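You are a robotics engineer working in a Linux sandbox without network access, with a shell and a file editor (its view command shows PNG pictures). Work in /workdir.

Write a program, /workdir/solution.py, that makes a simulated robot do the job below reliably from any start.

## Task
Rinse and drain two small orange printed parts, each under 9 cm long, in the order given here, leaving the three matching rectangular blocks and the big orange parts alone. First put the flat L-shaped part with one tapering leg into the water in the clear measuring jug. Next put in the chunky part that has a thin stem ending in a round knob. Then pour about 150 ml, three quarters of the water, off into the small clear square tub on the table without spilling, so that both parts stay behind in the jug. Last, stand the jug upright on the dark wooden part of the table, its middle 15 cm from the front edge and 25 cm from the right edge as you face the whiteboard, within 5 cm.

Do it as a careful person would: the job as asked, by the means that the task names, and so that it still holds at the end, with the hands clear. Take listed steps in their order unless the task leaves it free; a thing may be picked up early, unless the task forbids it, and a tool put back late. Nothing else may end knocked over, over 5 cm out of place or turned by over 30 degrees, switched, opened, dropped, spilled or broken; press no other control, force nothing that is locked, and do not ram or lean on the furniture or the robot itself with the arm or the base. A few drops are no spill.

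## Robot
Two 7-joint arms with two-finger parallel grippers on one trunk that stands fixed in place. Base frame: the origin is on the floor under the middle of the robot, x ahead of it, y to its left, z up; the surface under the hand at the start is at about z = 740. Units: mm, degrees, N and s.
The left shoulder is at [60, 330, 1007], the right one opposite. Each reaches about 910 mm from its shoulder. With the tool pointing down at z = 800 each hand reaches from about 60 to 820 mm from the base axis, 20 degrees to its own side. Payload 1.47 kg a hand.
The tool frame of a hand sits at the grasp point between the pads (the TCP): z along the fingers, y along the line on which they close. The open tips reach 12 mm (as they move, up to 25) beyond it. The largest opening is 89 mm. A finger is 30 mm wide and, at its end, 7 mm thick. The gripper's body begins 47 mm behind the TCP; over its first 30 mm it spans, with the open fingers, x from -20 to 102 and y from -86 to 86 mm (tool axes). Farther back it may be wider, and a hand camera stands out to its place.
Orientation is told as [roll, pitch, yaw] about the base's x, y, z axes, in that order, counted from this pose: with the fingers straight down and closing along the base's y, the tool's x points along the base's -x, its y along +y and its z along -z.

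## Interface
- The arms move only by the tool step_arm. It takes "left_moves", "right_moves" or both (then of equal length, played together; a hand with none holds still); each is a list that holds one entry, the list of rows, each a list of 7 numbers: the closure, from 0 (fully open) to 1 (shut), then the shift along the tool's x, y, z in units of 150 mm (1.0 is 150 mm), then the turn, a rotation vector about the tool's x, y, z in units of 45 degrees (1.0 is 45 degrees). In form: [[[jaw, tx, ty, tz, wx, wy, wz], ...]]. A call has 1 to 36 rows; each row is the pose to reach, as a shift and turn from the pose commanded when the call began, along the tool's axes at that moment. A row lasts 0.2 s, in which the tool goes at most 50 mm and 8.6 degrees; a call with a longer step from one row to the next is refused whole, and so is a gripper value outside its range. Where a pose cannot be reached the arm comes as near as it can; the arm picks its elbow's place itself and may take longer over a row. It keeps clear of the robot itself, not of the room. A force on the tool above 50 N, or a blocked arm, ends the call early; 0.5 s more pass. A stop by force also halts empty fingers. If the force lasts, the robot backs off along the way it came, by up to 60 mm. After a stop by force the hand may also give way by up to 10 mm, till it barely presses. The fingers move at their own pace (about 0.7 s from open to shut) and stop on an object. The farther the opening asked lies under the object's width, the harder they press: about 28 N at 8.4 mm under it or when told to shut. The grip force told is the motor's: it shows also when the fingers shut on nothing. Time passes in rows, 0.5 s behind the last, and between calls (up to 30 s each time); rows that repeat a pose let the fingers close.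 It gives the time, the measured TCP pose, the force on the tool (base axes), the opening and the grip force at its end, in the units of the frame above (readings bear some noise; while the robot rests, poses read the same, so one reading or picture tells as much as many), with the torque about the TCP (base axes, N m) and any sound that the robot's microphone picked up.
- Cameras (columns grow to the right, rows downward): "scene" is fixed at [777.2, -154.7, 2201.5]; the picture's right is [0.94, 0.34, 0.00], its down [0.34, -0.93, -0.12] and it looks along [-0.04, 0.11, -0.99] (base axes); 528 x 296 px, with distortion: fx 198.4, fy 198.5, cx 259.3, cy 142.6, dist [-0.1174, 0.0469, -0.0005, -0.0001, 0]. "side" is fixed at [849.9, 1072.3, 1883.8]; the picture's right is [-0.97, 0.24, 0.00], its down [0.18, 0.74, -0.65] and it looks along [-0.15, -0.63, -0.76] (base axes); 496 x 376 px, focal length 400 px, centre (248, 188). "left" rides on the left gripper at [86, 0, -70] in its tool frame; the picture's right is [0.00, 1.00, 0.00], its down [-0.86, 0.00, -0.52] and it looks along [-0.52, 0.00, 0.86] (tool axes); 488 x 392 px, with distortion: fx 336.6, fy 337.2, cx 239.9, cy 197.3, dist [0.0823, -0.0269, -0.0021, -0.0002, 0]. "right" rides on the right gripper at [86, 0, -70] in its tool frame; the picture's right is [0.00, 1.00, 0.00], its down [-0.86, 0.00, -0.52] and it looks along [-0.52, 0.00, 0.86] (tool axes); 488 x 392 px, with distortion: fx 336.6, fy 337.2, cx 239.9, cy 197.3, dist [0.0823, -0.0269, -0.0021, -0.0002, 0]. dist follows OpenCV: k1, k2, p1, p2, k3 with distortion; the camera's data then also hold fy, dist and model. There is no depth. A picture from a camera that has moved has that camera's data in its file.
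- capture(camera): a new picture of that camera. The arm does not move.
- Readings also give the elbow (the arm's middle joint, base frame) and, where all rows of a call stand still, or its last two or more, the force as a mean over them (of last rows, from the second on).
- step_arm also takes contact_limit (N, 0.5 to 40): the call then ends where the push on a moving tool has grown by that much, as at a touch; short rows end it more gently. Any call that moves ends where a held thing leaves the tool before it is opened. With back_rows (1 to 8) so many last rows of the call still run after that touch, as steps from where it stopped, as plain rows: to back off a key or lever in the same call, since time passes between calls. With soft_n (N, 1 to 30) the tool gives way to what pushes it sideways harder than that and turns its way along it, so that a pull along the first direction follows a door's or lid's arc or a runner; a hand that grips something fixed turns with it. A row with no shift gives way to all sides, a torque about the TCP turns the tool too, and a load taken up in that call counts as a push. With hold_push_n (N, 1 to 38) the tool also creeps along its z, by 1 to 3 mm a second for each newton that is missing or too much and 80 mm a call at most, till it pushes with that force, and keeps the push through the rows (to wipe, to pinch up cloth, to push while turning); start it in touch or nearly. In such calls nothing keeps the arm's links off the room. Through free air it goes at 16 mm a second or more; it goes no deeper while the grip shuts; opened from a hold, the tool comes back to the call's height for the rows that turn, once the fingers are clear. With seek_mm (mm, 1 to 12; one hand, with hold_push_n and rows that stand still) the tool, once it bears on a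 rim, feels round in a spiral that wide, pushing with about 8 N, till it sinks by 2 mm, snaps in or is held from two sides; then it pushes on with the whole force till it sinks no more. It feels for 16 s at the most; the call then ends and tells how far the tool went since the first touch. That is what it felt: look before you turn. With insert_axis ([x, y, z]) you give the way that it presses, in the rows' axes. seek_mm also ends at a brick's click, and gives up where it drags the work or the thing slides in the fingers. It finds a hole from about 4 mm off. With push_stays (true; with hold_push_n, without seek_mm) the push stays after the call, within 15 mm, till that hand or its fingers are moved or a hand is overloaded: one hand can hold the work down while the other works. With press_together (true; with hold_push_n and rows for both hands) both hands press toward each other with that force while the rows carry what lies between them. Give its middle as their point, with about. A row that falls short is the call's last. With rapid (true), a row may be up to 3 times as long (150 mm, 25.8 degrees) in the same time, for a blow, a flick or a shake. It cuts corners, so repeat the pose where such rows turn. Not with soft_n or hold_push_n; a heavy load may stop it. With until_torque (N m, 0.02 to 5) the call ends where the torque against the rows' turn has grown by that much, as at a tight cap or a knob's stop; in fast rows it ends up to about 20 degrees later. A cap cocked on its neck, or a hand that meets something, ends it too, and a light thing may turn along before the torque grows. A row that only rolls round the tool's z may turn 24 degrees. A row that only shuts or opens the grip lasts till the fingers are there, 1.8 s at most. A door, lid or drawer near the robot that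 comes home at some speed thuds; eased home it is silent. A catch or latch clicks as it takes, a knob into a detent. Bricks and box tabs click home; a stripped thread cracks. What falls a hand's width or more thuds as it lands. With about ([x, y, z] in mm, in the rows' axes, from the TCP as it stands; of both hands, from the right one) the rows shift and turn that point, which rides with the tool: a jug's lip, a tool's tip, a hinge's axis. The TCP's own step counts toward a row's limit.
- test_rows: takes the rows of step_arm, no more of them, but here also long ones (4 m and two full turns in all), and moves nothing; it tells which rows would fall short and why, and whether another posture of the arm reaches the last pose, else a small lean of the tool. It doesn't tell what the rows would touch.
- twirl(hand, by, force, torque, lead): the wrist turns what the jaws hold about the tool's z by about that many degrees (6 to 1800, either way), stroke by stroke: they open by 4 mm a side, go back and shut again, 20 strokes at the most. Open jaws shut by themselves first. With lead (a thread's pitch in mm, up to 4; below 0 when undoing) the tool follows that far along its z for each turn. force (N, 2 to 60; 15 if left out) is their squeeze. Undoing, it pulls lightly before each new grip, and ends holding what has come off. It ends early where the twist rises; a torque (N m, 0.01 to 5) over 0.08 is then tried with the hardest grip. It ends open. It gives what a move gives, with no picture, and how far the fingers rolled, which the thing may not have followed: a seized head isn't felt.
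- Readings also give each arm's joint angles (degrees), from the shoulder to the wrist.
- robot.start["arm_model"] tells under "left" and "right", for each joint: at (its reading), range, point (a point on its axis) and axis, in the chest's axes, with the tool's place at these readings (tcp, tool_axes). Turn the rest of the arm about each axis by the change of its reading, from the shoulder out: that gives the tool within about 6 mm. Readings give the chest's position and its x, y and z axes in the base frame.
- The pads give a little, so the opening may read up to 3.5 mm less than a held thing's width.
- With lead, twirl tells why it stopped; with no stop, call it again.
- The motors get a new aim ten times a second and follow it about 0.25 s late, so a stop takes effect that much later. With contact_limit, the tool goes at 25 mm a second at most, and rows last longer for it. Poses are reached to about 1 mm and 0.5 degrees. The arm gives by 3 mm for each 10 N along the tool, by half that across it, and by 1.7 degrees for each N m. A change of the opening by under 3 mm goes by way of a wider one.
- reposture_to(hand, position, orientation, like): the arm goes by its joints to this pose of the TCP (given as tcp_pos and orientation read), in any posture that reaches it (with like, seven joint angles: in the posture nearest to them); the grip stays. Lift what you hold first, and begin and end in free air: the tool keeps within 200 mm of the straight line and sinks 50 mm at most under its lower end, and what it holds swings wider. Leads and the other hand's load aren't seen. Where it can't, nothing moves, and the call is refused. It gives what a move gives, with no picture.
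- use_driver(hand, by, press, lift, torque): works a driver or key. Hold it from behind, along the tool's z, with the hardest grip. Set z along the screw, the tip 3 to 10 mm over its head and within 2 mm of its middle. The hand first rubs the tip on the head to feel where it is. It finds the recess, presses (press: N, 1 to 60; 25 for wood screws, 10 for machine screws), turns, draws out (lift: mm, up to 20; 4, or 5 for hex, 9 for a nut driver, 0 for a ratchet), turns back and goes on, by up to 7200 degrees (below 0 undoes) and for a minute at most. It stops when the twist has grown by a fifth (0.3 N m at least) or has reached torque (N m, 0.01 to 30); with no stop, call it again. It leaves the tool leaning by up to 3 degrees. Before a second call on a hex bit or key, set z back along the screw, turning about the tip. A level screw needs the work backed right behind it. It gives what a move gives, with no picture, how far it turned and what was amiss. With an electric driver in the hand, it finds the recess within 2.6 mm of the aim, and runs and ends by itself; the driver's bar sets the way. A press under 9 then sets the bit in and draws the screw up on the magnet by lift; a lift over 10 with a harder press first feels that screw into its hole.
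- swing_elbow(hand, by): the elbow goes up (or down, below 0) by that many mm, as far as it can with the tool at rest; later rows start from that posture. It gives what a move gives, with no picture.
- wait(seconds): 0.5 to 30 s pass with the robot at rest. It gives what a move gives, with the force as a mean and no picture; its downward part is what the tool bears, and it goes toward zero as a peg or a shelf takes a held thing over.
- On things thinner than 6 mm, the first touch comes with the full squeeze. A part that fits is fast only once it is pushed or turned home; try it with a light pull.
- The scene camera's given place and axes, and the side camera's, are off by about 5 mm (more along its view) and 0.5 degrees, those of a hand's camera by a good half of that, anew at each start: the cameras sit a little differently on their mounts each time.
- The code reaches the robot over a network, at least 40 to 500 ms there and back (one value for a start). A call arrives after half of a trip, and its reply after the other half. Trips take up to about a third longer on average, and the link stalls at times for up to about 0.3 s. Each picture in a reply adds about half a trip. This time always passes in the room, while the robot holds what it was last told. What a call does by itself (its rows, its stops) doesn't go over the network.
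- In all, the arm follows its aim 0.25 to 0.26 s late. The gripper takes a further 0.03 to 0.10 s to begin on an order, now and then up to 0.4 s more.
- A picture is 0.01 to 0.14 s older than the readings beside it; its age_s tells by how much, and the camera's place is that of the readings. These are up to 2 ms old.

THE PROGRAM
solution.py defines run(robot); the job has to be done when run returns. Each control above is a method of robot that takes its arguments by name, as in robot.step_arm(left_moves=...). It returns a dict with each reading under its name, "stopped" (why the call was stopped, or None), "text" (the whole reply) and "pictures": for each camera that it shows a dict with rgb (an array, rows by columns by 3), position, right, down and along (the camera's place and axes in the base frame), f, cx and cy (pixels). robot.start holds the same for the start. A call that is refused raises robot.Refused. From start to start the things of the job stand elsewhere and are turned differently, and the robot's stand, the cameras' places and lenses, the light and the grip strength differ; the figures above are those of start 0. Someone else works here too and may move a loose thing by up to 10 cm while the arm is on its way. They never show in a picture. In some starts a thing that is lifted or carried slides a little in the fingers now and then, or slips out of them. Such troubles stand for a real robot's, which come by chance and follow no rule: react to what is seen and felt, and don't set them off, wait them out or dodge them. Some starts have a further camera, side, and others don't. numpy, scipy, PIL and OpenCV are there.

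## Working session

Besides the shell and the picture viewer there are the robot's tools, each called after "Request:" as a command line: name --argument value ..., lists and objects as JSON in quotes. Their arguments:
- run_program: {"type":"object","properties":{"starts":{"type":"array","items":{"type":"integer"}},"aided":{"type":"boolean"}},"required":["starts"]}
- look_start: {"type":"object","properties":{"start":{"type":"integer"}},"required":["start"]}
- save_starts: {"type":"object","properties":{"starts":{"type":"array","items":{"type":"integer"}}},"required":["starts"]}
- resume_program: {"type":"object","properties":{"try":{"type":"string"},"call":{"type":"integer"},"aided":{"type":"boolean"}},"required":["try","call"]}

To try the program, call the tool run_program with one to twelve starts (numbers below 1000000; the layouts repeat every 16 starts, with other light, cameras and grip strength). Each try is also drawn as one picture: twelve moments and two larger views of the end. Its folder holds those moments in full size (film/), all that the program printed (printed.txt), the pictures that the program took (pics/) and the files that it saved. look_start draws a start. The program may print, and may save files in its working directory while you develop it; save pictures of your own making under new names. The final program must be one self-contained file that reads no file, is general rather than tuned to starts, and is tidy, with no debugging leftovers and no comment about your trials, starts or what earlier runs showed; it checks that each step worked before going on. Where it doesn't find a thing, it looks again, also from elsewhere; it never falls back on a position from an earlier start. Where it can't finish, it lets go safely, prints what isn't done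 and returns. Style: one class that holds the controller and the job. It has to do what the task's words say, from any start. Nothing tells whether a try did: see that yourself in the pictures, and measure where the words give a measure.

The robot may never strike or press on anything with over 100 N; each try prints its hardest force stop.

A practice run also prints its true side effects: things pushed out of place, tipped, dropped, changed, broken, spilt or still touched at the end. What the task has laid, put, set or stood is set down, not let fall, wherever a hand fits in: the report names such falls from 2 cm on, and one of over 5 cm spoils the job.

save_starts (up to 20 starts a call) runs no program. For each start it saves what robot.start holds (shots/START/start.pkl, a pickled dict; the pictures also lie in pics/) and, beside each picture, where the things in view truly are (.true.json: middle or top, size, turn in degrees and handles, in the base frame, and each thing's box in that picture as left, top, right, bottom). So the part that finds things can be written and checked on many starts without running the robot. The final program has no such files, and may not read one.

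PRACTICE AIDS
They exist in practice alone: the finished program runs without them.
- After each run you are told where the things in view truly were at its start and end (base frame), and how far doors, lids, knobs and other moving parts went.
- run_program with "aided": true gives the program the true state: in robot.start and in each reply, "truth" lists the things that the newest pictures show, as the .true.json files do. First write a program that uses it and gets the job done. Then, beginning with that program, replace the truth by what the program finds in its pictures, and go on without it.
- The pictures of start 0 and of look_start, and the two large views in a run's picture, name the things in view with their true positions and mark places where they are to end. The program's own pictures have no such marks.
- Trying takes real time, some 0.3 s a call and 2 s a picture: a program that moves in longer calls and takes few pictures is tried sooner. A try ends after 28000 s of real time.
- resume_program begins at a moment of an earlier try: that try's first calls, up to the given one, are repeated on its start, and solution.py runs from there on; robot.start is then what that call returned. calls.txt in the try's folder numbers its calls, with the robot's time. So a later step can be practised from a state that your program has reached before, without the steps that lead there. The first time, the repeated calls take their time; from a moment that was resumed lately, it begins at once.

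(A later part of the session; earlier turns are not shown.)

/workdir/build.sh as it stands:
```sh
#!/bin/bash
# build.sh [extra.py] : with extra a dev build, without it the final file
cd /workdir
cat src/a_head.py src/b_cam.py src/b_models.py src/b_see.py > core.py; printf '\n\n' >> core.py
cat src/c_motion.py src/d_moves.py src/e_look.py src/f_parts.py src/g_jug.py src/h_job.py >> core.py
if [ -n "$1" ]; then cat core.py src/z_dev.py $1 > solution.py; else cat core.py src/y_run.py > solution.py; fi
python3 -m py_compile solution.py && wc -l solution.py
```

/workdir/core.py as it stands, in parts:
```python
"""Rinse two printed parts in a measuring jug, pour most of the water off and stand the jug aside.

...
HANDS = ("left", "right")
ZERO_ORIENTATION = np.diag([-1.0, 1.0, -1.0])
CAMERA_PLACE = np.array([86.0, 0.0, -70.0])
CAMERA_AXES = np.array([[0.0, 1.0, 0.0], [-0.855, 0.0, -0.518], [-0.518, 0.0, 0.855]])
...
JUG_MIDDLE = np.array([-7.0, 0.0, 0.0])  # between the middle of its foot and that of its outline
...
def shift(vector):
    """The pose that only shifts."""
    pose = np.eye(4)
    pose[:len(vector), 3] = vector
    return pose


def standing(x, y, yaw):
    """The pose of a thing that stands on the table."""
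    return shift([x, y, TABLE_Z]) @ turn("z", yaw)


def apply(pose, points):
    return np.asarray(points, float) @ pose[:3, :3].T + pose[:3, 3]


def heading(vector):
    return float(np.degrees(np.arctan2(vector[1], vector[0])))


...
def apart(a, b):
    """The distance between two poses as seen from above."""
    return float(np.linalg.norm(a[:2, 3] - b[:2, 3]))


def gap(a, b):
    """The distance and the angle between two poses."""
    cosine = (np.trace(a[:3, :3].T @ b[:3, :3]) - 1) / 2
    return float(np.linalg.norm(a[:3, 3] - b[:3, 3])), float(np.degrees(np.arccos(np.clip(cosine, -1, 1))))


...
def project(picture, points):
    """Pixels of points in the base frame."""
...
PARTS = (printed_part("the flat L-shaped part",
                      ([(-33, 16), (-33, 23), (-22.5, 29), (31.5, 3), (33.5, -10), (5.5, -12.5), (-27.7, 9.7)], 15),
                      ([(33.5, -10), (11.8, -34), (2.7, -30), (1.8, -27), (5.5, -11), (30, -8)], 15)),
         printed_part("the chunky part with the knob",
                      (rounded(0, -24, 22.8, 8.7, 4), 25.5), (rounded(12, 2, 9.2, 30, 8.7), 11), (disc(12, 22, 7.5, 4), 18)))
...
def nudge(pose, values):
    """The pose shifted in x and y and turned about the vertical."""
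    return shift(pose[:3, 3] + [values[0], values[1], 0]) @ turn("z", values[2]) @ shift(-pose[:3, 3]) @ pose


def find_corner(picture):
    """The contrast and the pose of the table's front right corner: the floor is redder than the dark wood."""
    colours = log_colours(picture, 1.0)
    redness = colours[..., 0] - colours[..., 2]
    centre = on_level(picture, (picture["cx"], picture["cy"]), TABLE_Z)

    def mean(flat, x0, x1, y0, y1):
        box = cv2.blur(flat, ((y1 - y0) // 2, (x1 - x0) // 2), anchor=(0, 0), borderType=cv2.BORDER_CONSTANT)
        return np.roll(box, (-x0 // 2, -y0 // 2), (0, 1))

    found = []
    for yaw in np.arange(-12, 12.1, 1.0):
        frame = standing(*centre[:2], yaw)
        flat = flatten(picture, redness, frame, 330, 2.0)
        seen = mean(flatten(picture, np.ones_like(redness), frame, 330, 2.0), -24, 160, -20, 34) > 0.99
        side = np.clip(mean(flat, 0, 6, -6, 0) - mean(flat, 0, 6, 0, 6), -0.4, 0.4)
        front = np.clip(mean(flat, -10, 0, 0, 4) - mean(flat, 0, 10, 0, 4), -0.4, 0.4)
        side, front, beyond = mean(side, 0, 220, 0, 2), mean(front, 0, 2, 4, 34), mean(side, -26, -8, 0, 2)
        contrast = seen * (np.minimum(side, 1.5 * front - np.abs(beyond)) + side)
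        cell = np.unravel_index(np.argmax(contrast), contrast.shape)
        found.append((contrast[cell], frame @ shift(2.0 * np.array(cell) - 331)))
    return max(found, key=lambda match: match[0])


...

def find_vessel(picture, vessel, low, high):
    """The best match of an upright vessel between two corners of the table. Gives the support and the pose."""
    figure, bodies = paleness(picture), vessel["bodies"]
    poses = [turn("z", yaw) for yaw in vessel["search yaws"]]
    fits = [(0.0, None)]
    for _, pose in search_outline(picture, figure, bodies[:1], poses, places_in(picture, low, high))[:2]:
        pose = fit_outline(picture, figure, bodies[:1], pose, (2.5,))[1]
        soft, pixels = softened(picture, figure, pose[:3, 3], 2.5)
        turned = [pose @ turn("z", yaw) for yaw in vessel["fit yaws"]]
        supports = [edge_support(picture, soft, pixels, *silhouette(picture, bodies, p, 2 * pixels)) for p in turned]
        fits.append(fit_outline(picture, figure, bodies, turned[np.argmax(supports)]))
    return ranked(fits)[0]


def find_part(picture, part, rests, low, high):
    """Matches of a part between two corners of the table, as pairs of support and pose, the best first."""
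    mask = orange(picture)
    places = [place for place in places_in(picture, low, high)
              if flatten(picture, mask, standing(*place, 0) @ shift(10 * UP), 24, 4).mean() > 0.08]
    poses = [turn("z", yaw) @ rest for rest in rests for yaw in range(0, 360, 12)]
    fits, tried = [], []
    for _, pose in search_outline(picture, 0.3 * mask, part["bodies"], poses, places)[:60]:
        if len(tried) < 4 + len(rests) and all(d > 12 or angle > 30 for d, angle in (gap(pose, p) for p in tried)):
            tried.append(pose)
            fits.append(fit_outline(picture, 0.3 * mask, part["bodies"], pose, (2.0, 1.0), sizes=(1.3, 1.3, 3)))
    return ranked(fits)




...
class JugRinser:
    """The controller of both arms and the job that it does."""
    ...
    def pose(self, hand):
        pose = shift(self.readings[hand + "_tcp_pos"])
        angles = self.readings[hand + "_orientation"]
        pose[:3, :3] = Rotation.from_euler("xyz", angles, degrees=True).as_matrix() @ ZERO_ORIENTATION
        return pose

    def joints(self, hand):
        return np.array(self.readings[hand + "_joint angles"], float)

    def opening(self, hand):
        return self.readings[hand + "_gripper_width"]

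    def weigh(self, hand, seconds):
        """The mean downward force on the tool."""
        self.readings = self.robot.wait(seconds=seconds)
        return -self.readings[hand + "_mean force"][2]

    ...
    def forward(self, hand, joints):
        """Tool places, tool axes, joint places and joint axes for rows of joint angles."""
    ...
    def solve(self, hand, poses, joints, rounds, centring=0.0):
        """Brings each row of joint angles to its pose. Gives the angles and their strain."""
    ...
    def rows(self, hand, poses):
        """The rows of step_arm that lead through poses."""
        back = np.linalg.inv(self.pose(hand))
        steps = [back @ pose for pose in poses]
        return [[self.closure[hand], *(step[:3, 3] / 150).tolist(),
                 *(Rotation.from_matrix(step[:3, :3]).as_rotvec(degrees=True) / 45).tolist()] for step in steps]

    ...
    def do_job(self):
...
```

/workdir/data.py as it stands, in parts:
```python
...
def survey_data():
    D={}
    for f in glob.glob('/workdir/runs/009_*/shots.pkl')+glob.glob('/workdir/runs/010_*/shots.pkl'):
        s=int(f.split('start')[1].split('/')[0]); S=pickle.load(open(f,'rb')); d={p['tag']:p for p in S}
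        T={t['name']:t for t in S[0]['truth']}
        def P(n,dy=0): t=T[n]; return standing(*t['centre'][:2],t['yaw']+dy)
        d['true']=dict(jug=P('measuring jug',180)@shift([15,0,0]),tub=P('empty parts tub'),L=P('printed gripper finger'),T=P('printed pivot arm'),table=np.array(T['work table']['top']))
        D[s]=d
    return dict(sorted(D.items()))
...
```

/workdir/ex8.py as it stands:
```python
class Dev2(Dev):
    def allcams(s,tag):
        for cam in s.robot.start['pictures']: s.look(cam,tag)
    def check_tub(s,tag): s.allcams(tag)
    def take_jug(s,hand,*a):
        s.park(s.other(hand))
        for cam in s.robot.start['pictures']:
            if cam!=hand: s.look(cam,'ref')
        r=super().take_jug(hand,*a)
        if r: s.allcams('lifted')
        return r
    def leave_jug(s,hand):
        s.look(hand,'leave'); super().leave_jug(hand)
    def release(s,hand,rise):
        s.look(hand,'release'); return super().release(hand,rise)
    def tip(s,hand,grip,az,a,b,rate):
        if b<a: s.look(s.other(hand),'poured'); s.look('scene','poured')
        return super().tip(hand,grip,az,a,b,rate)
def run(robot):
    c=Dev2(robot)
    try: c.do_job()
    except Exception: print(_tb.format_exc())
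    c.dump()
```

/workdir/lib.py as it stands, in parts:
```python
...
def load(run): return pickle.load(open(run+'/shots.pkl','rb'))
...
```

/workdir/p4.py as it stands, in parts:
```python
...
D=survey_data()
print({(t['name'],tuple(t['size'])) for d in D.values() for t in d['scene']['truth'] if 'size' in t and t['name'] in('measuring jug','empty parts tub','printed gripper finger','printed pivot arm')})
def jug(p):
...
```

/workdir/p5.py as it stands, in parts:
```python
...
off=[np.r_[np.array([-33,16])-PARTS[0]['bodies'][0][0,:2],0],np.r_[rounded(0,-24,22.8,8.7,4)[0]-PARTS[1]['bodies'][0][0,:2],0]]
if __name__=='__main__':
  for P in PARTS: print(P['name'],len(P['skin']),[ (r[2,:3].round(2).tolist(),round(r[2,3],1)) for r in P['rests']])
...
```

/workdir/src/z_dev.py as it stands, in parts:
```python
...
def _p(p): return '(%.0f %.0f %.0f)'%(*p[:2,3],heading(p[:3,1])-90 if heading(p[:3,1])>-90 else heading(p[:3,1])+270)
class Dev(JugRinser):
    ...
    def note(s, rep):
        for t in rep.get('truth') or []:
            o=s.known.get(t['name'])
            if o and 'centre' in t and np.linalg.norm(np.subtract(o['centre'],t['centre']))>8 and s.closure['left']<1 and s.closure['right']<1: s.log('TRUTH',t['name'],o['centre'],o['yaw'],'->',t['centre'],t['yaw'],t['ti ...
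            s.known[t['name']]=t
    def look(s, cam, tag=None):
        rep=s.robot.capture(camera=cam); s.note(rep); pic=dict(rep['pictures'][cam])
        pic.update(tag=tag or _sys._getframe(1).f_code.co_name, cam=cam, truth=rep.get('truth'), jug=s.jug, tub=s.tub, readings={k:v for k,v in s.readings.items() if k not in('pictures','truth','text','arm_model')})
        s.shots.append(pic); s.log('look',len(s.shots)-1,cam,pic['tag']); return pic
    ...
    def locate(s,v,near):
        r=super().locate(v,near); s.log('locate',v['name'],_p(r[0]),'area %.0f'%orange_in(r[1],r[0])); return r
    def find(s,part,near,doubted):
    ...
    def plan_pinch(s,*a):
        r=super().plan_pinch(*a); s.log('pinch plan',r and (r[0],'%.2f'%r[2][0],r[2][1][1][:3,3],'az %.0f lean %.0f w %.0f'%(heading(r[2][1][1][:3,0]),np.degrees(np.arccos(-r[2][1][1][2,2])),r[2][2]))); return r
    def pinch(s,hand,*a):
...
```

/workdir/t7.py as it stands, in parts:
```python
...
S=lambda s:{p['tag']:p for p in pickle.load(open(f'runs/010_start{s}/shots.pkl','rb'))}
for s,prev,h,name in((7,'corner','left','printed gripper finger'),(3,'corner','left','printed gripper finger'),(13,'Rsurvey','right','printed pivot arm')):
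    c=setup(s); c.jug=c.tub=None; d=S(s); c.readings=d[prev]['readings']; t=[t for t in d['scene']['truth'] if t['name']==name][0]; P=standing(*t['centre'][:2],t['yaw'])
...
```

```bash
cd /workdir && wc -l src/* && cat > mock.py <<'E'
import pickle,json,time,sys,copy,os
exec(open('/workdir/core.py').read()); exec(open('/workdir/src/z_dev.py').read())
_pin={}
class Mock:
    class Refused(Exception): pass
    def __init__(s,n,rng=None):
        s.start=pickle.load(open(f'/workdir/shots/{n}/start.pkl','rb')); s.r={k:v for k,v in s.start.items() if k!='pictures'}
        s.k=JugRinser(s); s.k.readings=s.r; s.w={'left':0,'right':0}; s.weight=3.95; s.r['time']=0.
        T={t['name']:t for t in json.load(open(f'/workdir/shots/{n}/pics/000_scene.true.json'))['things']}
        def P(n,dy=0):
            t=T[n]; p=standing(*t['centre'][:2],t['yaw']+dy); return p
        s.true={'the jug':P('measuring jug',180)@shift([15,0,0]),'the tub':P('empty parts tub'),PARTS[0]['name']:P('printed gripper finger')@PARTS[0]['rests'][0],PARTS[1]['name']:P('printed pivot arm')@PARTS[1]['rests'][0]}
        w=T['work table']['top']; s.goal=np.array([w[0]-343,w[1]-360]); s.held=None; s.worst=0
        if rng is not None:
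            for k in s.true:
                for _ in range(100):
                    a=rng.uniform(0,6.28); p=nudge(s.true[k],[*(rng.uniform(50,100)*np.array([np.cos(a),np.sin(a)])),rng.uniform(-40,40)])
                    if p[0,3]>s.goal[0]-90 and all(apart(p,q)>125 for kk,q in s.true.items() if kk!=k): s.true[k]=p; break
    def set(s,h,j):
        tcp,tool,_,_=s.k.forward(h,j[None]); s.r[h+'_joint angles']=j.tolist(); s.r[h+'_tcp_pos']=tcp[0].tolist()
        s.r[h+'_orientation']=Rotation.from_matrix(tool[0]@ZERO_ORIENTATION).as_euler('xyz',degrees=True).tolist()
    def out(s,stopped=None): return dict(s.r,stopped=stopped,text='')
    def step_arm(s,left_moves=None,right_moves=None,contact_limit=None):
        h='left' if left_moves else 'right'; rows=(left_moves or right_moves)[0]; P=s.k.pose(h); j=s.k.joints(h); prev=np.eye(4)
        assert 1<=len(rows)<=36,len(rows)
        for r in rows:
            d=shift(np.array(r[1:4])*150); d[:3,:3]=Rotation.from_rotvec(np.array(r[4:])*45,degrees=True).as_matrix()
            g=gap(prev,d); assert g[0]<=50 and g[1]<=8.6,g; prev=d
            j,st=s.k.solve(h,P@d,j[None],4); j=j[0]; s.worst=max(s.worst,st[0]%10); s.r['time']+=max(0.2,g[0]/25 if contact_limit else 0)
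        s.set(h,j); s.r['time']+=0.7; c=rows[-1][0]; s.r[h+'_gripper_width']=s.w[h] if c==1 else 89*(1-c)
        if s.held and s.held[0]==h:
            p=s.k.pose(h)@s.held[1]; s.true['the jug']=p; s.weight=min(s.weight,np.interp(np.degrees(np.arccos(min(1,p[2,2]))),[62,68,73,83],[3.95,3.2,2.55,2.2]))
            if c<1: s.held=None; s.true['the jug']=standing(*p[:2,3],heading(p[:3,0]))
        elif c==1 and s.w[h]==21.5: s.held=h,np.linalg.inv(s.k.pose(h))@s.true['the jug']
        return s.out()
    def reposture_to(s,hand,position,orientation,like): s.set(hand,np.array(like)); s.r['time']+=4; return s.out()
    def wait(s,seconds):
        s.r['time']+=seconds
        for h in HANDS: s.r[h+'_mean force']=[0,0,-s.weight]
        return s.out()
    def capture(s,camera):
        p=s.k.pose(camera); ax=CAMERA_AXES@p[:3,:3].T
        return dict(pictures={camera:dict(rgb=np.full((392,488,3),200,np.uint8),position=apply(p,CAMERA_PLACE),right=ax[0],down=ax[1],along=ax[2],f=337,cx=240,cy=197)})
def seen(pic,p):
    u=project(pic,p[:3,3]); return 30<u[0]<460 and 20<u[1]<300
def play(n,rng=None,show=False):
    m=Mock(n,rng); g=globals(); area=[0]
    g['find_vessel']=lambda pic,v,lo,hi:(0.6,m.true[v['name']]) if seen(pic,m.true[v['name']]) else (0,None)
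    g['find_part']=lambda pic,p,r,lo,hi:[(0.6,m.true[p['name']])] if seen(pic,m.true[p['name']]) else []
    g['find_corner']=lambda pic:(0.4,standing(*(m.goal-[150,250]),0)); g['orange_in']=lambda *a:area[0]
    class C(Dev):
        def log(s,*a,loud=False):
            if show or loud or a[0] in('hold','pinch plan'): s.lines.append('%.0f '%s.readings['time']+' '.join(str(x) for x in a))
        def dump(s): pass
        def pinch(s,h,grasp,w,o): m.w[h]=w; return super().pinch(h,grasp,w,o)
        def release(s,*a): area[0]+=1500; return super().release(*a)
        def take_jug(s,h,*a): m.w[h]=21.5; return super().take_jug(h,*a)
        def check_tub(s,*a): pass
        def tub_shift(s,*a): return np.zeros(3)
    c=C(m); c.known_pinches=_pin; t=time.time(); print('==',n,*[_p(p) for p in m.true.values()]); c.do_job()
    print('  '+'\n  '.join(c.lines)); print('  end %.0f s, cpu %.0f, worst %.2f'%(m.r['time'],time.time()-t,m.worst),apply(m.true['the jug'],JUG_MIDDLE)[:2]-m.goal)
if __name__=='__main__':
    if sys.argv[1]=='show': play(int(sys.argv[2]),show=True)
    elif sys.argv[1]=='all':
        for n in range(16): play(n)
    else:
        for k in range(int(sys.argv[1]),int(sys.argv[2])): play(k%16,np.random.default_rng(k))
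E
python3 mock.py show 0
```

```text
  153 src/a_head.py
   22 src/b_cam.py
   97 src/b_models.py
  188 src/b_see.py
  142 src/c_motion.py
   89 src/d_moves.py
   60 src/e_look.py
  136 src/f_parts.py
  156 src/g_jug.py
   29 src/h_job.py
    4 src/y_run.py
   58 src/z_dev.py
 1134 total
== 0 (482 -10 90) (457 135 -2) (684 448 -92) (679 2 -21)
The job is done.
  4 reposture right True [-46. -27.  -4. 121.  41.  88. -26.] 
  8 reposture left True [ -1. -20.  20.  97.   1.  81.  19.] 
  8 look 0 left views
  12 reposture left True [ 37.  -7.   3. 121.  -6.  42.  14.] 
  12 look 1 left look_down
  12 locate the jug (482 -10 90) area 0
  16 reposture left True [ -1. -20.  20.  97.   1.  81.  19.] 
  16 look 2 left views
  20 reposture left True [ 36. -24.  -4. 136. -19.  49.  43.] 
  20 look 3 left look_down
  20 locate the tub (457 135 -2) area 0
  22 look 4 left views
  22 find the flat L-shaped part (684 448 -92) z 748
  22 pinch plan ('left', '0.37', array([693., 457., 768.]), 'az 58 lean 0 w 24')
  26 reposture left True [-12.  28.   0.  72.  -0.  80.  47.] 
  34 look 5 left pick
  41 pinched True 24.104905165214053
  52 look 6 left jug_is_still_there
  52 still there True
  59 release [486. -10. 861.] 24.104905165214053 [0.3, -0.1, -0.2]
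  67 look 7 left look_down
  67 locate the jug (482 -10 90) area 1500
  71 reposture left True [-21. -31. -20. 124.  27.  77. -17.] 
  75 reposture right True [ 27. -24.  -7. 137. -45.  20.  58.] 
  75 look 8 right views
  75 find the chunky part with the knob (679 2 -21) z 750
  75 pinch plan ('right', '0.14', array([671.,  -4., 770.]), 'az 69 lean 20 w 46')
  79 reposture right True [ 24.  24.  -3.  83.  18.  61. -55.] 
  86 look 9 right pick
  94 pinched True 45.60000000000001
  103 look 10 right jug_is_still_there
  103 still there True
  110 release [482. -12. 861.] 45.60000000000001 [-0.4, -0.1, 0.1]
  118 look 11 right look_down
  118 locate the jug (482 -10 90) area 3000
  122 look 12 right views
  124 look 13 right views
  124 goal [ 420. -170.]
  128 look 14 right look_down
  128 locate the tub (457 135 -2) area 3000
  130 look 15 right look_down
  130 locate the jug (482 -10 90) area 3000
  130 hold ('left', array([-73.,   0., 130.]), array([ 47.,  39.,   5.,  65., -12.,  87., -38.])) 5s
  137 reposture left True [ 47.  32.   5.  64. -12.  95. -39.] 
  142 look 16 left jug_is_still_there
  142 still there True
  152 weigh 1.5 3.95 tool [482. -83. 885.] 21.5 [-0.02, -0.02, 0.01]
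  154 take True 21.5
  161 tip az 70 20.0 -> 50.0 [  29.   -3.   -3.  125.   40.   62. -105.]
  181 weigh 20.0 3.95 tool [418.  29. 977.] 21.5 [-0.02, -0.02, 0.01]
  191 tip az 70 50.0 -> 68.0 [  23.    0.  -10.  125.   55.   75. -123.]
  193 weigh 2.0 3.20 tool [431.  63. 985.] 21.5 [-0.02, -0.02, 0.01]
  205 weigh 12.0 3.20 tool [431.  63. 985.] 21.5 [-0.02, -0.02, 0.01]
  209 tip az 70 68.0 -> 72.0 [  21.    2.  -12.  124.   58.   79. -126.]
  211 weigh 2.0 2.68 tool [434.  72. 987.] 21.5 [-0.02, -0.02, 0.01]
  223 weigh 12.0 2.68 tool [434.  72. 987.] 21.5 [-0.02, -0.02, 0.01]
  225 tip az 70 72.0 -> 74.3 [  20.    3.  -12.  124.   59.   81. -128.]
  227 weigh 2.0 2.51 tool [436.  77. 989.] 21.5 [-0.02, -0.02, 0.01]
  239 weigh 12.0 2.51 tool [436.  77. 989.] 21.5 [-0.02, -0.02, 0.01]
  245 tip az 70 74.3 -> 20.0 [ 35.  -1.   7. 110.   5.  69. -70.]
  245 poured, missing 3
  263 look 17 left look_down
  263 locate the jug (426 -166 30) area 3000
  end 268 s, cpu 25, worst 0.33 [0. 0.]
```

```bash
cd /workdir && export OMP_NUM_THREADS=1 OPENBLAS_NUM_THREADS=1 && (nohup python3 -u mock.py all > m_all.txt 2>&1 &) ; (nohup python3 -u mock.py 100 148 > m_rand.txt 2>&1 &)
```

```text
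(no output)
```

Request:
run_program --starts '[0,1,4,5,6,7,8,13]' --aided true

```text
start 0: the program ran to its end; ended at 8 s after 3 calls; force stops 0; side effects: none; picture: runs/011_start0/film.png
truly, at the start (base frame, mm): printed gripper finger middle [684.0, 448.0, 747.0], turned -92.0 degrees; measuring jug middle [482.0, -25.0, 812.0], turned -90.0 degrees; printed pivot arm middle [679.0, 2.0, 753.0], turned -21.0 degrees; empty parts tub middle [457.0, 135.0, 782.0], turned -2.0 degrees; work table top [763.0, 190.0, 740.0], turned -90.0 degrees
truly, at the end (base frame, mm): printed gripper finger middle [684.0, 448.0, 747.0], turned -92.0 degrees; measuring jug middle [482.0, -25.0, 812.0], turned -90.0 degrees; printed pivot arm middle [679.0, 2.0, 753.0], turned -21.0 degrees; empty parts tub middle [457.0, 135.0, 782.0], turned -2.0 degrees; work table top [763.0, 190.0, 740.0], turned -90.0 degrees; harness wire middle [582.0, -571.0, 772.0]; harness wire middle [568.0, -576.0, 756.0]; harness wire middle [593.0, -595.0, 772.0]
Traceback (most recent call last):
  File "solution.py", line 1153, in run
    try: c.do_job()
         ~~~~~~~~^^
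  File "solution.py", line 1061, in do_job
    covered = self.measure_jug()
  File "solution.py", line 732, in measure_jug
    self.jug, picture = self.locate(JUG, self.jug)
                        ~~~~~~~~~~~^^^^^^^^^^^^^^^
  File "solution.py", line 1110, in locate
    r=super().locate(v,near); s.log('locate',v['name'],_p(r[0]),'area %.0f'%orange_in(r[1],r[0])); return r
  File "solution.py", line 720, in locate
    for support, pose in itertools.chain([] if near is None else [(1.0, near)], spotted):
                         ~~~~~~~~~~~~~~~^^^^^^^^^^^^^^^^^^^^^^^^^^^^^^^^^^^^^^^^^^^^^^^^
  File "solution.py", line 719, in <genexpr>
    spotted = (find_vessel(picture, vessel, *WOOD_AREA) for picture in self.views(WOOD_VIEWS))
                                                                       ~~~~~~~~~~^^^^^^^^^^^^
  File "solution.py", line 704, in views
    yield self.look(hand)
          ~~~~~~~~~^^^^^^
  File "solution.py", line 1093, in look
    rep=s.robot.capture(camera=cam); s.note(rep); pic=dict(rep['pictures'][cam])
                                     ~~~~~~^^^^^
  File "solution.py", line 1090, in note
    if o and 'centre' in t and np.linalg.norm(np.subtract(o['centre'],t['centre']))>8 and s.closure['left']<1 and s.closure['right']<1: s.log('TRUTH',t['name'],o['centre'],o['yaw'],'->',t['centre'],t['yaw'],t['tilt'])
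                                                                                                                                                                            ~^^^^^^^
KeyError: 'yaw'

start 1: the program ran to its end; ended at 8 s after 3 calls; force stops 0; side effects: none; picture: runs/011_start1/film.png
truly, at the start (base frame, mm): printed gripper finger middle [669.0, 512.0, 747.0], turned -177.0 degrees; measuring jug middle [432.0, -25.0, 812.0], turned -90.0 degrees; printed pivot arm middle [762.0, -38.0, 753.0], turned 78.0 degrees; empty parts tub middle [383.0, 285.0, 782.0], turned -147.0 degrees; work table top [713.0, 190.0, 740.0], turned -90.0 degrees; signal wire middle [544.0, -16.0, 741.0]; signal wire middle [546.0, -14.0, 741.0]; bus adapter board middle [611.0, -120.0, 746.0], turned 164.0 degrees; block three brass insert middle [500.0, 170.0, 757.0], slid to 0.0 (shut 0.0, open 4.0); bus adapter board middle [612.0, -170.0, 746.0], turned -29.0 degrees; voltage converter board middle [607.0, -224.0, 748.0], turned 118.0 degrees; printed mount block middle [500.0, 170.0, 748.0], turned -87.0 degrees
truly, at the end (base frame, mm): printed gripper finger middle [669.0, 512.0, 747.0], turned -177.0 degrees; measuring jug middle [432.0, -25.0, 812.0], turned -90.0 degrees; printed pivot arm middle [762.0, -38.0, 753.0], turned 78.0 degrees; empty parts tub middle [383.0, 285.0, 782.0], turned -147.0 degrees; work table top [713.0, 190.0, 740.0], turned -90.0 degrees; harness wire middle [532.0, -571.0, 772.0]; heat shrink pack middle [667.0, -640.0, 872.0], turned -90.0 degrees; harness wire middle [543.0, -595.0, 772.0]; harness wire middle [518.0, -576.0, 756.0]; harness wire middle [540.0, -607.0, 767.0]; harness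 wire middle [542.0, -559.0, 755.0]; harness wire middle [531.0, -649.0, 773.0]
truly, parts that move: block three brass insert slides from 0 (shut) to 4 (open) mm: 0 at the start, 0 to 0 on the way, 0 at the end
Traceback (most recent call last):
  File "solution.py", line 1153, in run
    try: c.do_job()
         ~~~~~~~~^^
  File "solution.py", line 1061, in do_job
    covered = self.measure_jug()
  File "solution.py", line 732, in measure_jug
    self.jug, picture = self.locate(JUG, self.jug)
                        ~~~~~~~~~~~^^^^^^^^^^^^^^^
  File "solution.py", line 1110, in locate
    r=super().locate(v,near); s.log('locate',v['name'],_p(r[0]),'area %.0f'%orange_in(r[1],r[0])); return r
  File "solution.py", line 720, in locate
    for support, pose in itertools.chain([] if near is None else [(1.0, near)], spotted):
                         ~~~~~~~~~~~~~~~^^^^^^^^^^^^^^^^^^^^^^^^^^^^^^^^^^^^^^^^^^^^^^^^
  File "solution.py", line 719, in <genexpr>
    spotted = (find_vessel(picture, vessel, *WOOD_AREA) for picture in self.views(WOOD_VIEWS))
                                                                       ~~~~~~~~~~^^^^^^^^^^^^
  File "solution.py", line 704, in views
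    yield self.look(hand)
          ~~~~~~~~~^^^^^^
  File "solution.py", line 1093, in look
    rep=s.robot.capture(camera=cam); s.note(rep); pic=dict(rep['pictures'][cam])
                                     ~~~~~~^^^^^
  File "solution.py", line 1090, in note
    if o and 'centre' in t and np.linalg.norm(np.subtract(o['centre'],t['centre']))>8 and s.closure['left']<1 and s.closure['right']<1: s.log('TRUTH',t['name'],o['centre'],o['yaw'],'->',t['centre'],t['yaw'],t['tilt'])
                                                                                                                                                                            ~^^^^^^^
KeyError: 'yaw'

start 4: the program ran to its end; ended at 15 s after 4 calls; force stops 0; side effects: none; picture: runs/011_start4/film.png
truly, at the start (base frame, mm): printed gripper finger middle [666.0, 213.0, 747.0], turned -8.0 degrees; measuring jug middle [462.0, -121.0, 812.0], turned 135.0 degrees; printed pivot arm middle [694.0, -127.0, 753.0], turned -103.0 degrees; empty parts tub middle [415.0, 41.0, 782.0], turned -6.0 degrees; work table top [763.0, 90.0, 740.0], turned -90.0 degrees
truly, at the end (base frame, mm): printed gripper finger middle [666.0, 213.0, 747.0], turned -8.0 degrees; measuring jug middle [462.0, -121.0, 812.0], turned 135.0 degrees; printed pivot arm middle [694.0, -127.0, 753.0], turned -103.0 degrees; empty parts tub middle [415.0, 41.0, 782.0], turned -6.0 degrees; work table top [763.0, 90.0, 740.0], turned -90.0 degrees; signal wire middle [594.0, -116.0, 741.0]; signal wire middle [596.0, -114.0, 741.0]; printed mount block middle [550.0, 70.0, 748.0], turned -87.0 degrees; bus adapter board middle [661.0, -220.0, 746.0], turned 164.0 degrees; bus adapter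 board middle [662.0, -270.0, 746.0], turned -29.0 degrees; printed mount block middle [550.0, 135.0, 748.0], turned -95.0 degrees; voltage converter board middle [657.0, -324.0, 748.0], turned 118.0 degrees; signal wire middle [740.0, -289.0, 742.0]; signal wire middle [740.0, -295.0, 742.0]; signal wire middle [739.0, -302.0, 742.0]; printed mount block middle [550.0, 200.0, 748.0], turned -86.0 degrees
truly, parts that move: block two brass insert slides from 0 (shut) to 4 (open) mm: 0 at the start, 0 to 0 on the way, 0 at the end
Traceback (most recent call last):
  File "solution.py", line 1153, in run
    try: c.do_job()
         ~~~~~~~~^^
  File "solution.py", line 1061, in do_job
    covered = self.measure_jug()
  File "solution.py", line 732, in measure_jug
    self.jug, picture = self.locate(JUG, self.jug)
                        ~~~~~~~~~~~^^^^^^^^^^^^^^^
  File "solution.py", line 1110, in locate
    r=super().locate(v,near); s.log('locate',v['name'],_p(r[0]),'area %.0f'%orange_in(r[1],r[0])); return r
  File "solution.py", line 724, in locate
    aim, picture = pose, self.look_down(pose)
                         ~~~~~~~~~~~~~~^^^^^^
  File "solution.py", line 714, in look_down
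    self.go(hand, path[0], joints)
    ~~~~~~~^^^^^^^^^^^^^^^^^^^^^^^
  File "solution.py", line 693, in go
    return self.travel(hand, pose, joints)
           ~~~~~~~~~~~^^^^^^^^^^^^^^^^^^^^
  File "solution.py", line 669, in travel
    if max(gap(self.pose(hand), high)) > 2 and self.move(hand, [high]):
                                               ~~~~~~~~~^^^^^^^^^^^^^^
  File "solution.py", line 1104, in move
    r=super().move(hand,path,*a,**o)
  File "solution.py", line 631, in move
    stopped = self.step(hand, poses, **options)
  File "solution.py", line 1098, in step
    w=s.opening(hand); r=super().step(hand,poses,**o); s.note(s.readings); t=s.readings['text']
                                                       ~~~~~~^^^^^^^^^^^^
  File "solution.py", line 1090, in note
    if o and 'centre' in t and np.linalg.norm(np.subtract(o['centre'],t['centre']))>8 and s.closure['left']<1 and s.closure['right']<1: s.log('TRUTH',t['name'],o['centre'],o['yaw'],'->',t['centre'],t['yaw'],t['tilt'])
                                                                                                                                                                            ~^^^^^^^
KeyError: 'yaw'

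start 5: the program ran to its end; ended at 15 s after 4 calls; force stops 0; side effects: none; picture: runs/011_start5/film.png
truly, at the start (base frame, mm): printed gripper finger middle [699.0, 187.0, 747.0], turned -64.0 degrees; measuring jug middle [482.0, -125.0, 812.0], turned -90.0 degrees; printed pivot arm middle [762.0, -188.0, 753.0], turned 162.0 degrees; empty parts tub middle [467.0, 218.0, 782.0], turned 82.0 degrees; work table top [763.0, 90.0, 740.0], turned -90.0 degrees; block one brass insert middle [550.0, 200.0, 757.0], slid to 0.0 (shut 0.0, open 4.0); printed mount block middle [550.0, 135.0, 748.0], turned -95.0 degrees; printed mount block middle [550.0, 70.0, 748.0], turned -87.0 degrees; printed mount block middle [550.0, 200.0, 748.0], turned -86.0 degrees
truly, at the end (base frame, mm): printed gripper finger middle [699.0, 187.0, 747.0], turned -64.0 degrees; measuring jug middle [482.0, -125.0, 812.0], turned -90.0 degrees; printed pivot arm middle [762.0, -188.0, 753.0], turned 162.0 degrees; empty parts tub middle [467.0, 218.0, 782.0], turned 82.0 degrees; work table top [763.0, 90.0, 740.0], turned -90.0 degrees; signal wire middle [594.0, -116.0, 741.0]; signal wire middle [596.0, -114.0, 741.0]; printed mount block middle [550.0, 70.0, 748.0], turned -87.0 degrees; bus adapter board middle [661.0, -220.0, 746.0], turned 164.0 degrees; printed mount block middle [550.0, 135.0, 748.0], turned -95.0 degrees; bus adapter board middle [662.0, -270.0, 746.0], turned -29.0 degrees; voltage converter board middle [657.0, -324.0, 748.0], turned 118.0 degrees; printed mount block middle [550.0, 200.0, 748.0], turned -86.0 degrees; signal wire middle [740.0, -289.0, 742.0]; hex key middle [783.0, -6.0, 742.0], turned -90.0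 degrees; signal wire middle [740.0, -295.0, 742.0]
truly, parts that move: block one brass insert slides from 0 (shut) to 4 (open) mm: 0 at the start, 0 to 0 on the way, 0 at the end
Traceback (most recent call last):
  File "solution.py", line 1153, in run
    try: c.do_job()
         ~~~~~~~~^^
  File "solution.py", line 1061, in do_job
    covered = self.measure_jug()
  File "solution.py", line 732, in measure_jug
    self.jug, picture = self.locate(JUG, self.jug)
                        ~~~~~~~~~~~^^^^^^^^^^^^^^^
  File "solution.py", line 1110, in locate
    r=super().locate(v,near); s.log('locate',v['name'],_p(r[0]),'area %.0f'%orange_in(r[1],r[0])); return r
  File "solution.py", line 724, in locate
    aim, picture = pose, self.look_down(pose)
                         ~~~~~~~~~~~~~~^^^^^^
  File "solution.py", line 714, in look_down
    self.go(hand, path[0], joints)
    ~~~~~~~^^^^^^^^^^^^^^^^^^^^^^^
  File "solution.py", line 693, in go
    return self.travel(hand, pose, joints)
           ~~~~~~~~~~~^^^^^^^^^^^^^^^^^^^^
  File "solution.py", line 669, in travel
    if max(gap(self.pose(hand), high)) > 2 and self.move(hand, [high]):
                                               ~~~~~~~~~^^^^^^^^^^^^^^
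  File "solution.py", line 1104, in move
    r=super().move(hand,path,*a,**o)
  File "solution.py", line 631, in move
    stopped = self.step(hand, poses, **options)
  File "solution.py", line 1098, in step
    w=s.opening(hand); r=super().step(hand,poses,**o); s.note(s.readings); t=s.readings['text']
                                                       ~~~~~~^^^^^^^^^^^^
  File "solution.py", line 1090, in note
    if o and 'centre' in t and np.linalg.norm(np.subtract(o['centre'],t['centre']))>8 and s.closure['left']<1 and s.closure['right']<1: s.log('TRUTH',t['name'],o['centre'],o['yaw'],'->',t['centre'],t['yaw'],t['tilt'])
                                                                                                                                                                            ~^^^^^^^
KeyError: 'yaw'

start 6: the program ran to its end; ended at 50 s after 13 calls; force stops 0; side effects: none; picture: runs/011_start6/film.png
truly, at the start (base frame, mm): printed gripper finger middle [674.0, 323.0, 747.0], turned -8.0 degrees; measuring jug middle [432.0, -225.0, 812.0], turned -90.0 degrees; printed pivot arm middle [832.0, -274.0, 753.0], turned 11.0 degrees; empty parts tub middle [393.0, 84.0, 782.0], turned -141.0 degrees; work table top [712.0, -10.0, 740.0], turned -90.0 degrees; signal wire middle [544.0, -216.0, 741.0]; signal wire middle [546.0, -214.0, 741.0]; bus adapter board middle [611.0, -320.0, 746.0], turned 164.0 degrees; block two brass insert middle [500.0, 35.0, 757.0], slid to 0.0 (shut 0.0, open 4.0); block three brass insert middle [500.0, -30.0, 757.0], slid to 0.0 (shut 0.0, open 4.0)
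truly, at the end (base frame, mm): printed gripper finger middle [674.0, 323.0, 747.0], turned -8.0 degrees; measuring jug middle [432.0, -225.0, 812.0], turned -90.0 degrees; printed pivot arm middle [832.0, -274.0, 753.0], turned 11.0 degrees; empty parts tub middle [393.0, 84.0, 782.0], turned -141.0 degrees; work table top [712.0, -10.0, 740.0], turned -90.0 degrees; wrapped terminal strip middle [660.0, 398.0, 751.0], turned -179.0 degrees; motor driver board middle [744.0, 331.0, 744.0], turned 106.0 degrees; signal wire middle [764.0, 380.0, 742.0]; phase lead middle [765.0, 246.0, 744.0]; signal wire middle [776.0, 410.0, 743.0]; phase lead middle [773.0, 248.0, 744.0]; phase lead middle [778.0, 249.0, 744.0]; power lead middle [756.0, 442.0, 743.0]; power lead middle [768.0, 440.0, 742.0]; trip button middle [661.0, 500.0, 776.0], slid to -0.0 (shut 0.0, open 3.0); rubber stud cap middle [691.0, 505.0, 765.0], turned -176.0 degrees
truly, parts that move: block two brass insert slides from 0 (shut) to 4 (open) mm: 0 at the start, 0 to 0 on the way, 0 at the end; block three brass insert slides from 0 (shut) to 4 (open) mm: 0 at the start, 0 to 0 on the way, 0 at the end; block one brass insert slides from 0 (shut) to 4 (open) mm: 0 at the start, 0 to 0 on the way, 0 at the end; trip button slides from 0 (shut) to 3 (open) mm: -0 at the start, -0 to -0 on the way, -0 at the end; reset lever turns from 0 (shut) to 35 (open) degrees: 0.3 at the start, 0.3 to 0.3 on the way, 0.3 at the end
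Traceback (most recent call last):
  File "solution.py", line 1153, in run
    try: c.do_job()
         ~~~~~~~~^^
  File "solution.py", line 1064, in do_job
    covered = self.rinse(part, covered)
  File "solution.py", line 885, in rinse
    last = self.put_in_jug(*self.pick(part, last))
                            ~~~~~~~~~^^^^^^^^^^^^
  File "solution.py", line 819, in pick
    if not self.go(hand, before, joints):
           ~~~~~~~^^^^^^^^^^^^^^^^^^^^^^
  File "solution.py", line 693, in go
    return self.travel(hand, pose, joints)
           ~~~~~~~~~~~^^^^^^^^^^^^^^^^^^^^
  File "solution.py", line 671, in travel
    return pose is high or self.feel(hand, [pose]) is None
                           ~~~~~~~~~^^^^^^^^^^^^^^
  File "solution.py", line 639, in feel
    return self.move(hand, path, speed, contact_limit=TOUCH, **options)
           ~~~~~~~~~^^^^^^^^^^^^^^^^^^^^^^^^^^^^^^^^^^^^^^^^^^^^^^^^^^^
  File "solution.py", line 1104, in move
    r=super().move(hand,path,*a,**o)
  File "solution.py", line 631, in move
    stopped = self.step(hand, poses, **options)
  File "solution.py", line 1098, in step
    w=s.opening(hand); r=super().step(hand,poses,**o); s.note(s.readings); t=s.readings['text']
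                                                       ~~~~~~^^^^^^^^^^^^
  File "solution.py", line 1090, in note
    if o and 'centre' in t and np.linalg.norm(np.subtract(o['centre'],t['centre']))>8 and s.closure['left']<1 and s.closure['right']<1: s.log('TRUTH',t['name'],o['centre'],o['yaw'],'->',t['centre'],t['yaw'],t['tilt'])
                                                                                                                                                                            ~^^^^^^^
KeyError: 'yaw'

start 7: the program ran to its end; ended at 8 s after 3 calls; force stops 0; side effects: none; picture: runs/011_start7/film.png
truly, at the start (base frame, mm): printed gripper finger middle [744.0, 389.0, 747.0], turned 132.0 degrees; measuring jug middle [483.0, -25.0, 812.0], turned -90.0 degrees; printed pivot arm middle [695.0, 46.0, 753.0], turned -23.0 degrees; empty parts tub middle [453.0, 117.0, 782.0], turned -75.0 degrees; work table top [762.0, 190.0, 740.0], turned -90.0 degrees
truly, at the end (base frame, mm): printed gripper finger middle [744.0, 389.0, 747.0], turned 132.0 degrees; measuring jug middle [483.0, -25.0, 812.0], turned -90.0 degrees; printed pivot arm middle [695.0, 46.0, 753.0], turned -23.0 degrees; empty parts tub middle [453.0, 117.0, 782.0], turned -75.0 degrees; work table top [762.0, 190.0, 740.0], turned -90.0 degrees; harness wire middle [582.0, -571.0, 772.0]; harness wire middle [568.0, -576.0, 756.0]; harness wire middle [593.0, -595.0, 772.0]
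Traceback (most recent call last):
  File "solution.py", line 1153, in run
    try: c.do_job()
         ~~~~~~~~^^
  File "solution.py", line 1061, in do_job
    covered = self.measure_jug()
  File "solution.py", line 732, in measure_jug
    self.jug, picture = self.locate(JUG, self.jug)
                        ~~~~~~~~~~~^^^^^^^^^^^^^^^
  File "solution.py", line 1110, in locate
    r=super().locate(v,near); s.log('locate',v['name'],_p(r[0]),'area %.0f'%orange_in(r[1],r[0])); return r
  File "solution.py", line 720, in locate
    for support, pose in itertools.chain([] if near is None else [(1.0, near)], spotted):
                         ~~~~~~~~~~~~~~~^^^^^^^^^^^^^^^^^^^^^^^^^^^^^^^^^^^^^^^^^^^^^^^^
  File "solution.py", line 719, in <genexpr>
    spotted = (find_vessel(picture, vessel, *WOOD_AREA) for picture in self.views(WOOD_VIEWS))
                                                                       ~~~~~~~~~~^^^^^^^^^^^^
  File "solution.py", line 704, in views
    yield self.look(hand)
          ~~~~~~~~~^^^^^^
  File "solution.py", line 1093, in look
    rep=s.robot.capture(camera=cam); s.note(rep); pic=dict(rep['pictures'][cam])
                                     ~~~~~~^^^^^
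  File "solution.py", line 1090, in note
    if o and 'centre' in t and np.linalg.norm(np.subtract(o['centre'],t['centre']))>8 and s.closure['left']<1 and s.closure['right']<1: s.log('TRUTH',t['name'],o['centre'],o['yaw'],'->',t['centre'],t['yaw'],t['tilt'])
                                                                                                                                                                            ~^^^^^^^
KeyError: 'yaw'

start 8: the program ran to its end; ended at 13 s after 5 calls; force stops 0; side effects: none; picture: runs/011_start8/film.png
truly, at the start (base frame, mm): printed gripper finger middle [608.0, 322.0, 747.0], turned 4.0 degrees; measuring jug middle [420.0, -119.0, 812.0], turned 128.0 degrees; printed pivot arm middle [849.0, -128.0, 753.0], turned -90.0 degrees; empty parts tub middle [396.0, 66.0, 782.0], turned -51.0 degrees; work table top [713.0, 90.0, 740.0], turned -90.0 degrees
truly, at the end (base frame, mm): printed gripper finger middle [608.0, 322.0, 747.0], turned 4.0 degrees; measuring jug middle [420.0, -119.0, 812.0], turned 128.0 degrees; printed pivot arm middle [849.0, -128.0, 753.0], turned -90.0 degrees; empty parts tub middle [396.0, 66.0, 782.0], turned -51.0 degrees; work table top [713.0, 90.0, 740.0], turned -90.0 degrees; signal wire middle [544.0, -116.0, 741.0]; signal wire middle [546.0, -114.0, 741.0]; printed mount block middle [500.0, 70.0, 748.0], turned -87.0 degrees; bus adapter board middle [611.0, -220.0, 746.0], turned 164.0 degrees; bus adapter board middle [612.0, -270.0, 746.0], turned -29.0 degrees; printed mount block middle [500.0, 135.0, 748.0], turned -95.0 degrees; voltage converter board middle [607.0, -324.0, 748.0], turned 118.0 degrees; signal wire middle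 [690.0, -289.0, 742.0]; signal wire middle [690.0, -295.0, 742.0]; printed mount block middle [500.0, 200.0, 748.0], turned -86.0 degrees; signal wire middle [689.0, -302.0, 742.0]
truly, parts that move: block three brass insert slides from 0 (shut) to 4 (open) mm: 0 at the start, 0 to 0 on the way, 0 at the end; block two brass insert slides from 0 (shut) to 4 (open) mm: 0 at the start, 0 to 0 on the way, 0 at the end; block one brass insert slides from 0 (shut) to 4 (open) mm: 0 at the start, 0 to 0 on the way, 0 at the end
Traceback (most recent call last):
  File "solution.py", line 1153, in run
    try: c.do_job()
         ~~~~~~~~^^
  File "solution.py", line 1061, in do_job
    covered = self.measure_jug()
  File "solution.py", line 732, in measure_jug
    self.jug, picture = self.locate(JUG, self.jug)
                        ~~~~~~~~~~~^^^^^^^^^^^^^^^
  File "solution.py", line 1110, in locate
    r=super().locate(v,near); s.log('locate',v['name'],_p(r[0]),'area %.0f'%orange_in(r[1],r[0])); return r
  File "solution.py", line 724, in locate
    aim, picture = pose, self.look_down(pose)
                         ~~~~~~~~~~~~~~^^^^^^
  File "solution.py", line 715, in look_down
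    return self.look(self.working)
           ~~~~~~~~~^^^^^^^^^^^^^^
  File "solution.py", line 1093, in look
    rep=s.robot.capture(camera=cam); s.note(rep); pic=dict(rep['pictures'][cam])
                                     ~~~~~~^^^^^
  File "solution.py", line 1090, in note
    if o and 'centre' in t and np.linalg.norm(np.subtract(o['centre'],t['centre']))>8 and s.closure['left']<1 and s.closure['right']<1: s.log('TRUTH',t['name'],o['centre'],o['yaw'],'->',t['centre'],t['yaw'],t['tilt'])
                                                                                                                                                                            ~^^^^^^^
KeyError: 'yaw'

start 13: the program ran to its end; ended at 8 s after 3 calls; force stops 0; side effects: none; picture: runs/011_start13/film.png
truly, at the start (base frame, mm): printed gripper finger middle [629.0, 372.0, 747.0], turned 6.0 degrees; measuring jug middle [418.0, 3.0, 812.0], turned 67.0 degrees; printed pivot arm middle [658.0, 18.0, 753.0], turned 23.0 degrees; empty parts tub middle [370.0, 160.0, 782.0], turned 179.0 degrees; work table top [713.0, 190.0, 740.0], turned -90.0 degrees; block two brass insert middle [500.0, 235.0, 757.0], slid to 0.0 (shut 0.0, open 4.0); block three brass insert middle [500.0, 170.0, 757.0], slid to 0.0 (shut 0.0, open 4.0); printed mount block middle [500.0, 235.0, 748.0], turned -95.0 degrees; printed mount block middle [500.0, 300.0, 748.0], turned -86.0 degrees; printed mount block middle [500.0, 170.0, 748.0], turned -87.0 degrees; new ring bearing middle [512.0, 390.0, 743.0], turned -90.0 degrees
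truly, at the end (base frame, mm): printed gripper finger middle [629.0, 372.0, 747.0], turned 6.0 degrees; measuring jug middle [418.0, 3.0, 812.0], turned 67.0 degrees; printed pivot arm middle [658.0, 18.0, 753.0], turned 23.0 degrees; empty parts tub middle [370.0, 160.0, 782.0], turned 179.0 degrees; work table top [713.0, 190.0, 740.0], turned -90.0 degrees; harness wire middle [532.0, -571.0, 772.0]; heat shrink pack middle [667.0, -640.0, 872.0], turned -90.0 degrees; harness wire middle [543.0, -595.0, 772.0]; harness wire middle [518.0, -576.0, 756.0]; harness wire middle [540.0, -607.0, 767.0]; harness wire middle [542.0, -559.0, 755.0]; harness wire middle [531.0, -649.0, 773.0]
truly, parts that move: block two brass insert slides from 0 (shut) to 4 (open) mm: 0 at the start, 0 to 0 on the way, 0 at the end; block three brass insert slides from 0 (shut) to 4 (open) mm: 0 at the start, 0 to 0 on the way, 0 at the end
Traceback (most recent call last):
  File "solution.py", line 1153, in run
    try: c.do_job()
         ~~~~~~~~^^
  File "solution.py", line 1061, in do_job
    covered = self.measure_jug()
  File "solution.py", line 732, in measure_jug
    self.jug, picture = self.locate(JUG, self.jug)
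                        ~~~~~~~~~~~^^^^^^^^^^^^^^^
  File "solution.py", line 1110, in locate
    r=super().locate(v,near); s.log('locate',v['name'],_p(r[0]),'area %.0f'%orange_in(r[1],r[0])); return r
  File "solution.py", line 720, in locate
    for support, pose in itertools.chain([] if near is None else [(1.0, near)], spotted):
                         ~~~~~~~~~~~~~~~^^^^^^^^^^^^^^^^^^^^^^^^^^^^^^^^^^^^^^^^^^^^^^^^
  File "solution.py", line 719, in <genexpr>
    spotted = (find_vessel(picture, vessel, *WOOD_AREA) for picture in self.views(WOOD_VIEWS))
                                                                       ~~~~~~~~~~^^^^^^^^^^^^
  File "solution.py", line 704, in views
    yield self.look(hand)
          ~~~~~~~~~^^^^^^
  File "solution.py", line 1093, in look
    rep=s.robot.capture(camera=cam); s.note(rep); pic=dict(rep['pictures'][cam])
                                     ~~~~~~^^^^^
  File "solution.py", line 1090, in note
    if o and 'centre' in t and np.linalg.norm(np.subtract(o['centre'],t['centre']))>8 and s.closure['left']<1 and s.closure['right']<1: s.log('TRUTH',t['name'],o['centre'],o['yaw'],'->',t['centre'],t['yaw'],t['tilt'])
                                                                                                                                                                            ~^^^^^^^
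KeyError: 'yaw'
```

```bash
cd /workdir && python3 - <<'E'
s=open('src/z_dev.py').read()
s=s.replace("""            o=s.known.get(t['name'])
            if o and 'centre' in t and""","""            if t['name'] not in('measuring jug','empty parts tub','printed gripper finger','printed pivot arm'): continue
            o=s.known.get(t['name'])
            if o and""").replace("o['yaw'],'->',t['centre'],t['yaw'],t['tilt'])","o.get('yaw'),'->',t['centre'],t.get('yaw'),t.get('tilt'))")
open('src/z_dev.py','w').write(s)
s=open('ex8.py').read()
s=s.replace("except Exception: print(_tb.format_exc())","except Exception as e: c.log(_tb.format_exc()); print('CRASH',repr(e))")
open('ex8.py','w').write(s)
E
./build.sh ex8.py; cat runs/011_start6/log.txt; grep -v "pinch plan" m_all.txt | cut -c1-150 | head -40
```

```text
1156 solution.py
3 reposture right True [-41. -27.  -8. 121.  39.  87. -24.] 
8 reposture left True [ -0. -19.  19.  96.   1.  81.  19.] 
8 look 0 left views
14 reposture left True [40. 16. 17. 94. -3. 46. -3.] 
14 TRUTH printed mount block [500.0, -30.0, 748.0] -87.0 -> [500.0, 35.0, 748.0] -95.0 0
14 TRUTH bus adapter board [611.0, -320.0, 746.0] 164.0 -> [612.0, -370.0, 746.0] -29.0 0
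14 TRUTH printed mount block [500.0, 35.0, 748.0] -95.0 -> [500.0, 100.0, 748.0] -86.0 0
14 look 1 left look_down
14 locate the jug (431 -212 90) area 0
21 look 2 left views
27 TRUTH printed mount block [500.0, 100.0, 748.0] -86.0 -> [500.0, 35.0, 748.0] -95.0 0
27 TRUTH printed mount block [500.0, 35.0, 748.0] -95.0 -> [500.0, -30.0, 748.0] -87.0 0
27 TRUTH printed mount block [500.0, -30.0, 748.0] -87.0 -> [500.0, 100.0, 748.0] -86.0 0
27 TRUTH printed mount block [500.0, 100.0, 748.0] -86.0 -> [500.0, 35.0, 748.0] -95.0 0
27 TRUTH printed mount block [500.0, 35.0, 748.0] -95.0 -> [500.0, -30.0, 748.0] -87.0 0
27 look 3 left look_down
27 locate the tub (393 83 39) area 0
31 TRUTH printed mount block [500.0, -30.0, 748.0] -87.0 -> [500.0, 100.0, 748.0] -86.0 0
31 TRUTH rubber stud cap [624.0, 526.0, 765.0] -176.0 -> [691.0, 505.0, 765.0] -176.0 0
31 look 4 left views
31 find the flat L-shaped part (680 322 -9) z 748
31 pinch plan ('left', '0.37', array([673., 332., 768.]), 'az -39 lean 0 w 24')
43 reposture left True [  1.  28.  -1.  73.   0.  80. -39.] 
== 0 (482 -10 90) (457 135 -2) (684 448 -92) (679 2 -21)
The job is done.
  130 hold ('left', array([-73.,   0., 130.]), array([ 47.,  39.,   5.,  65., -12.,  87., -38.])) 6s
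  245 poured, missing 3
  end 268 s, cpu 37, worst 0.33 [0. 0.]
== 1 (432 -10 90) (383 285 -147) (669 512 -177) (762 -38 78)
The job is done.
  130 hold ('left', array([-77.,   0., 130.]), array([ 62.,  45., -11.,  58.,  -7.,  98., -37.])) 7s
  253 poured, missing 3
  end 279 s, cpu 38, worst 0.34 [ 0. -0.]
== 2 (482 -110 90) (423 162 -146) (672 304 -131) (770 -200 -118)
The job is done.
  132 hold ('right', array([-77.,   0., 130.]), array([  7.,  -5.,  -3., 131.,  30.,  56.,  77.])) 13s
  245 poured, missing 3
  end 268 s, cpu 45, worst 0.32 [-0.  0.]
== 3 (532 -110 90) (487 163 -13) (761 242 118) (745 -25 -159)
The job is done.
  146 hold ('right', array([-77.,   0., 130.]), array([  9.,   4.,  -5., 121.,  30.,  58.,  76.])) 3s
  260 poured, missing 3
  end 284 s, cpu 37, worst 0.51 [-0.  0.]
== 4 (473 -132 -45) (415 41 -6) (666 213 -8) (694 -127 -103)
```

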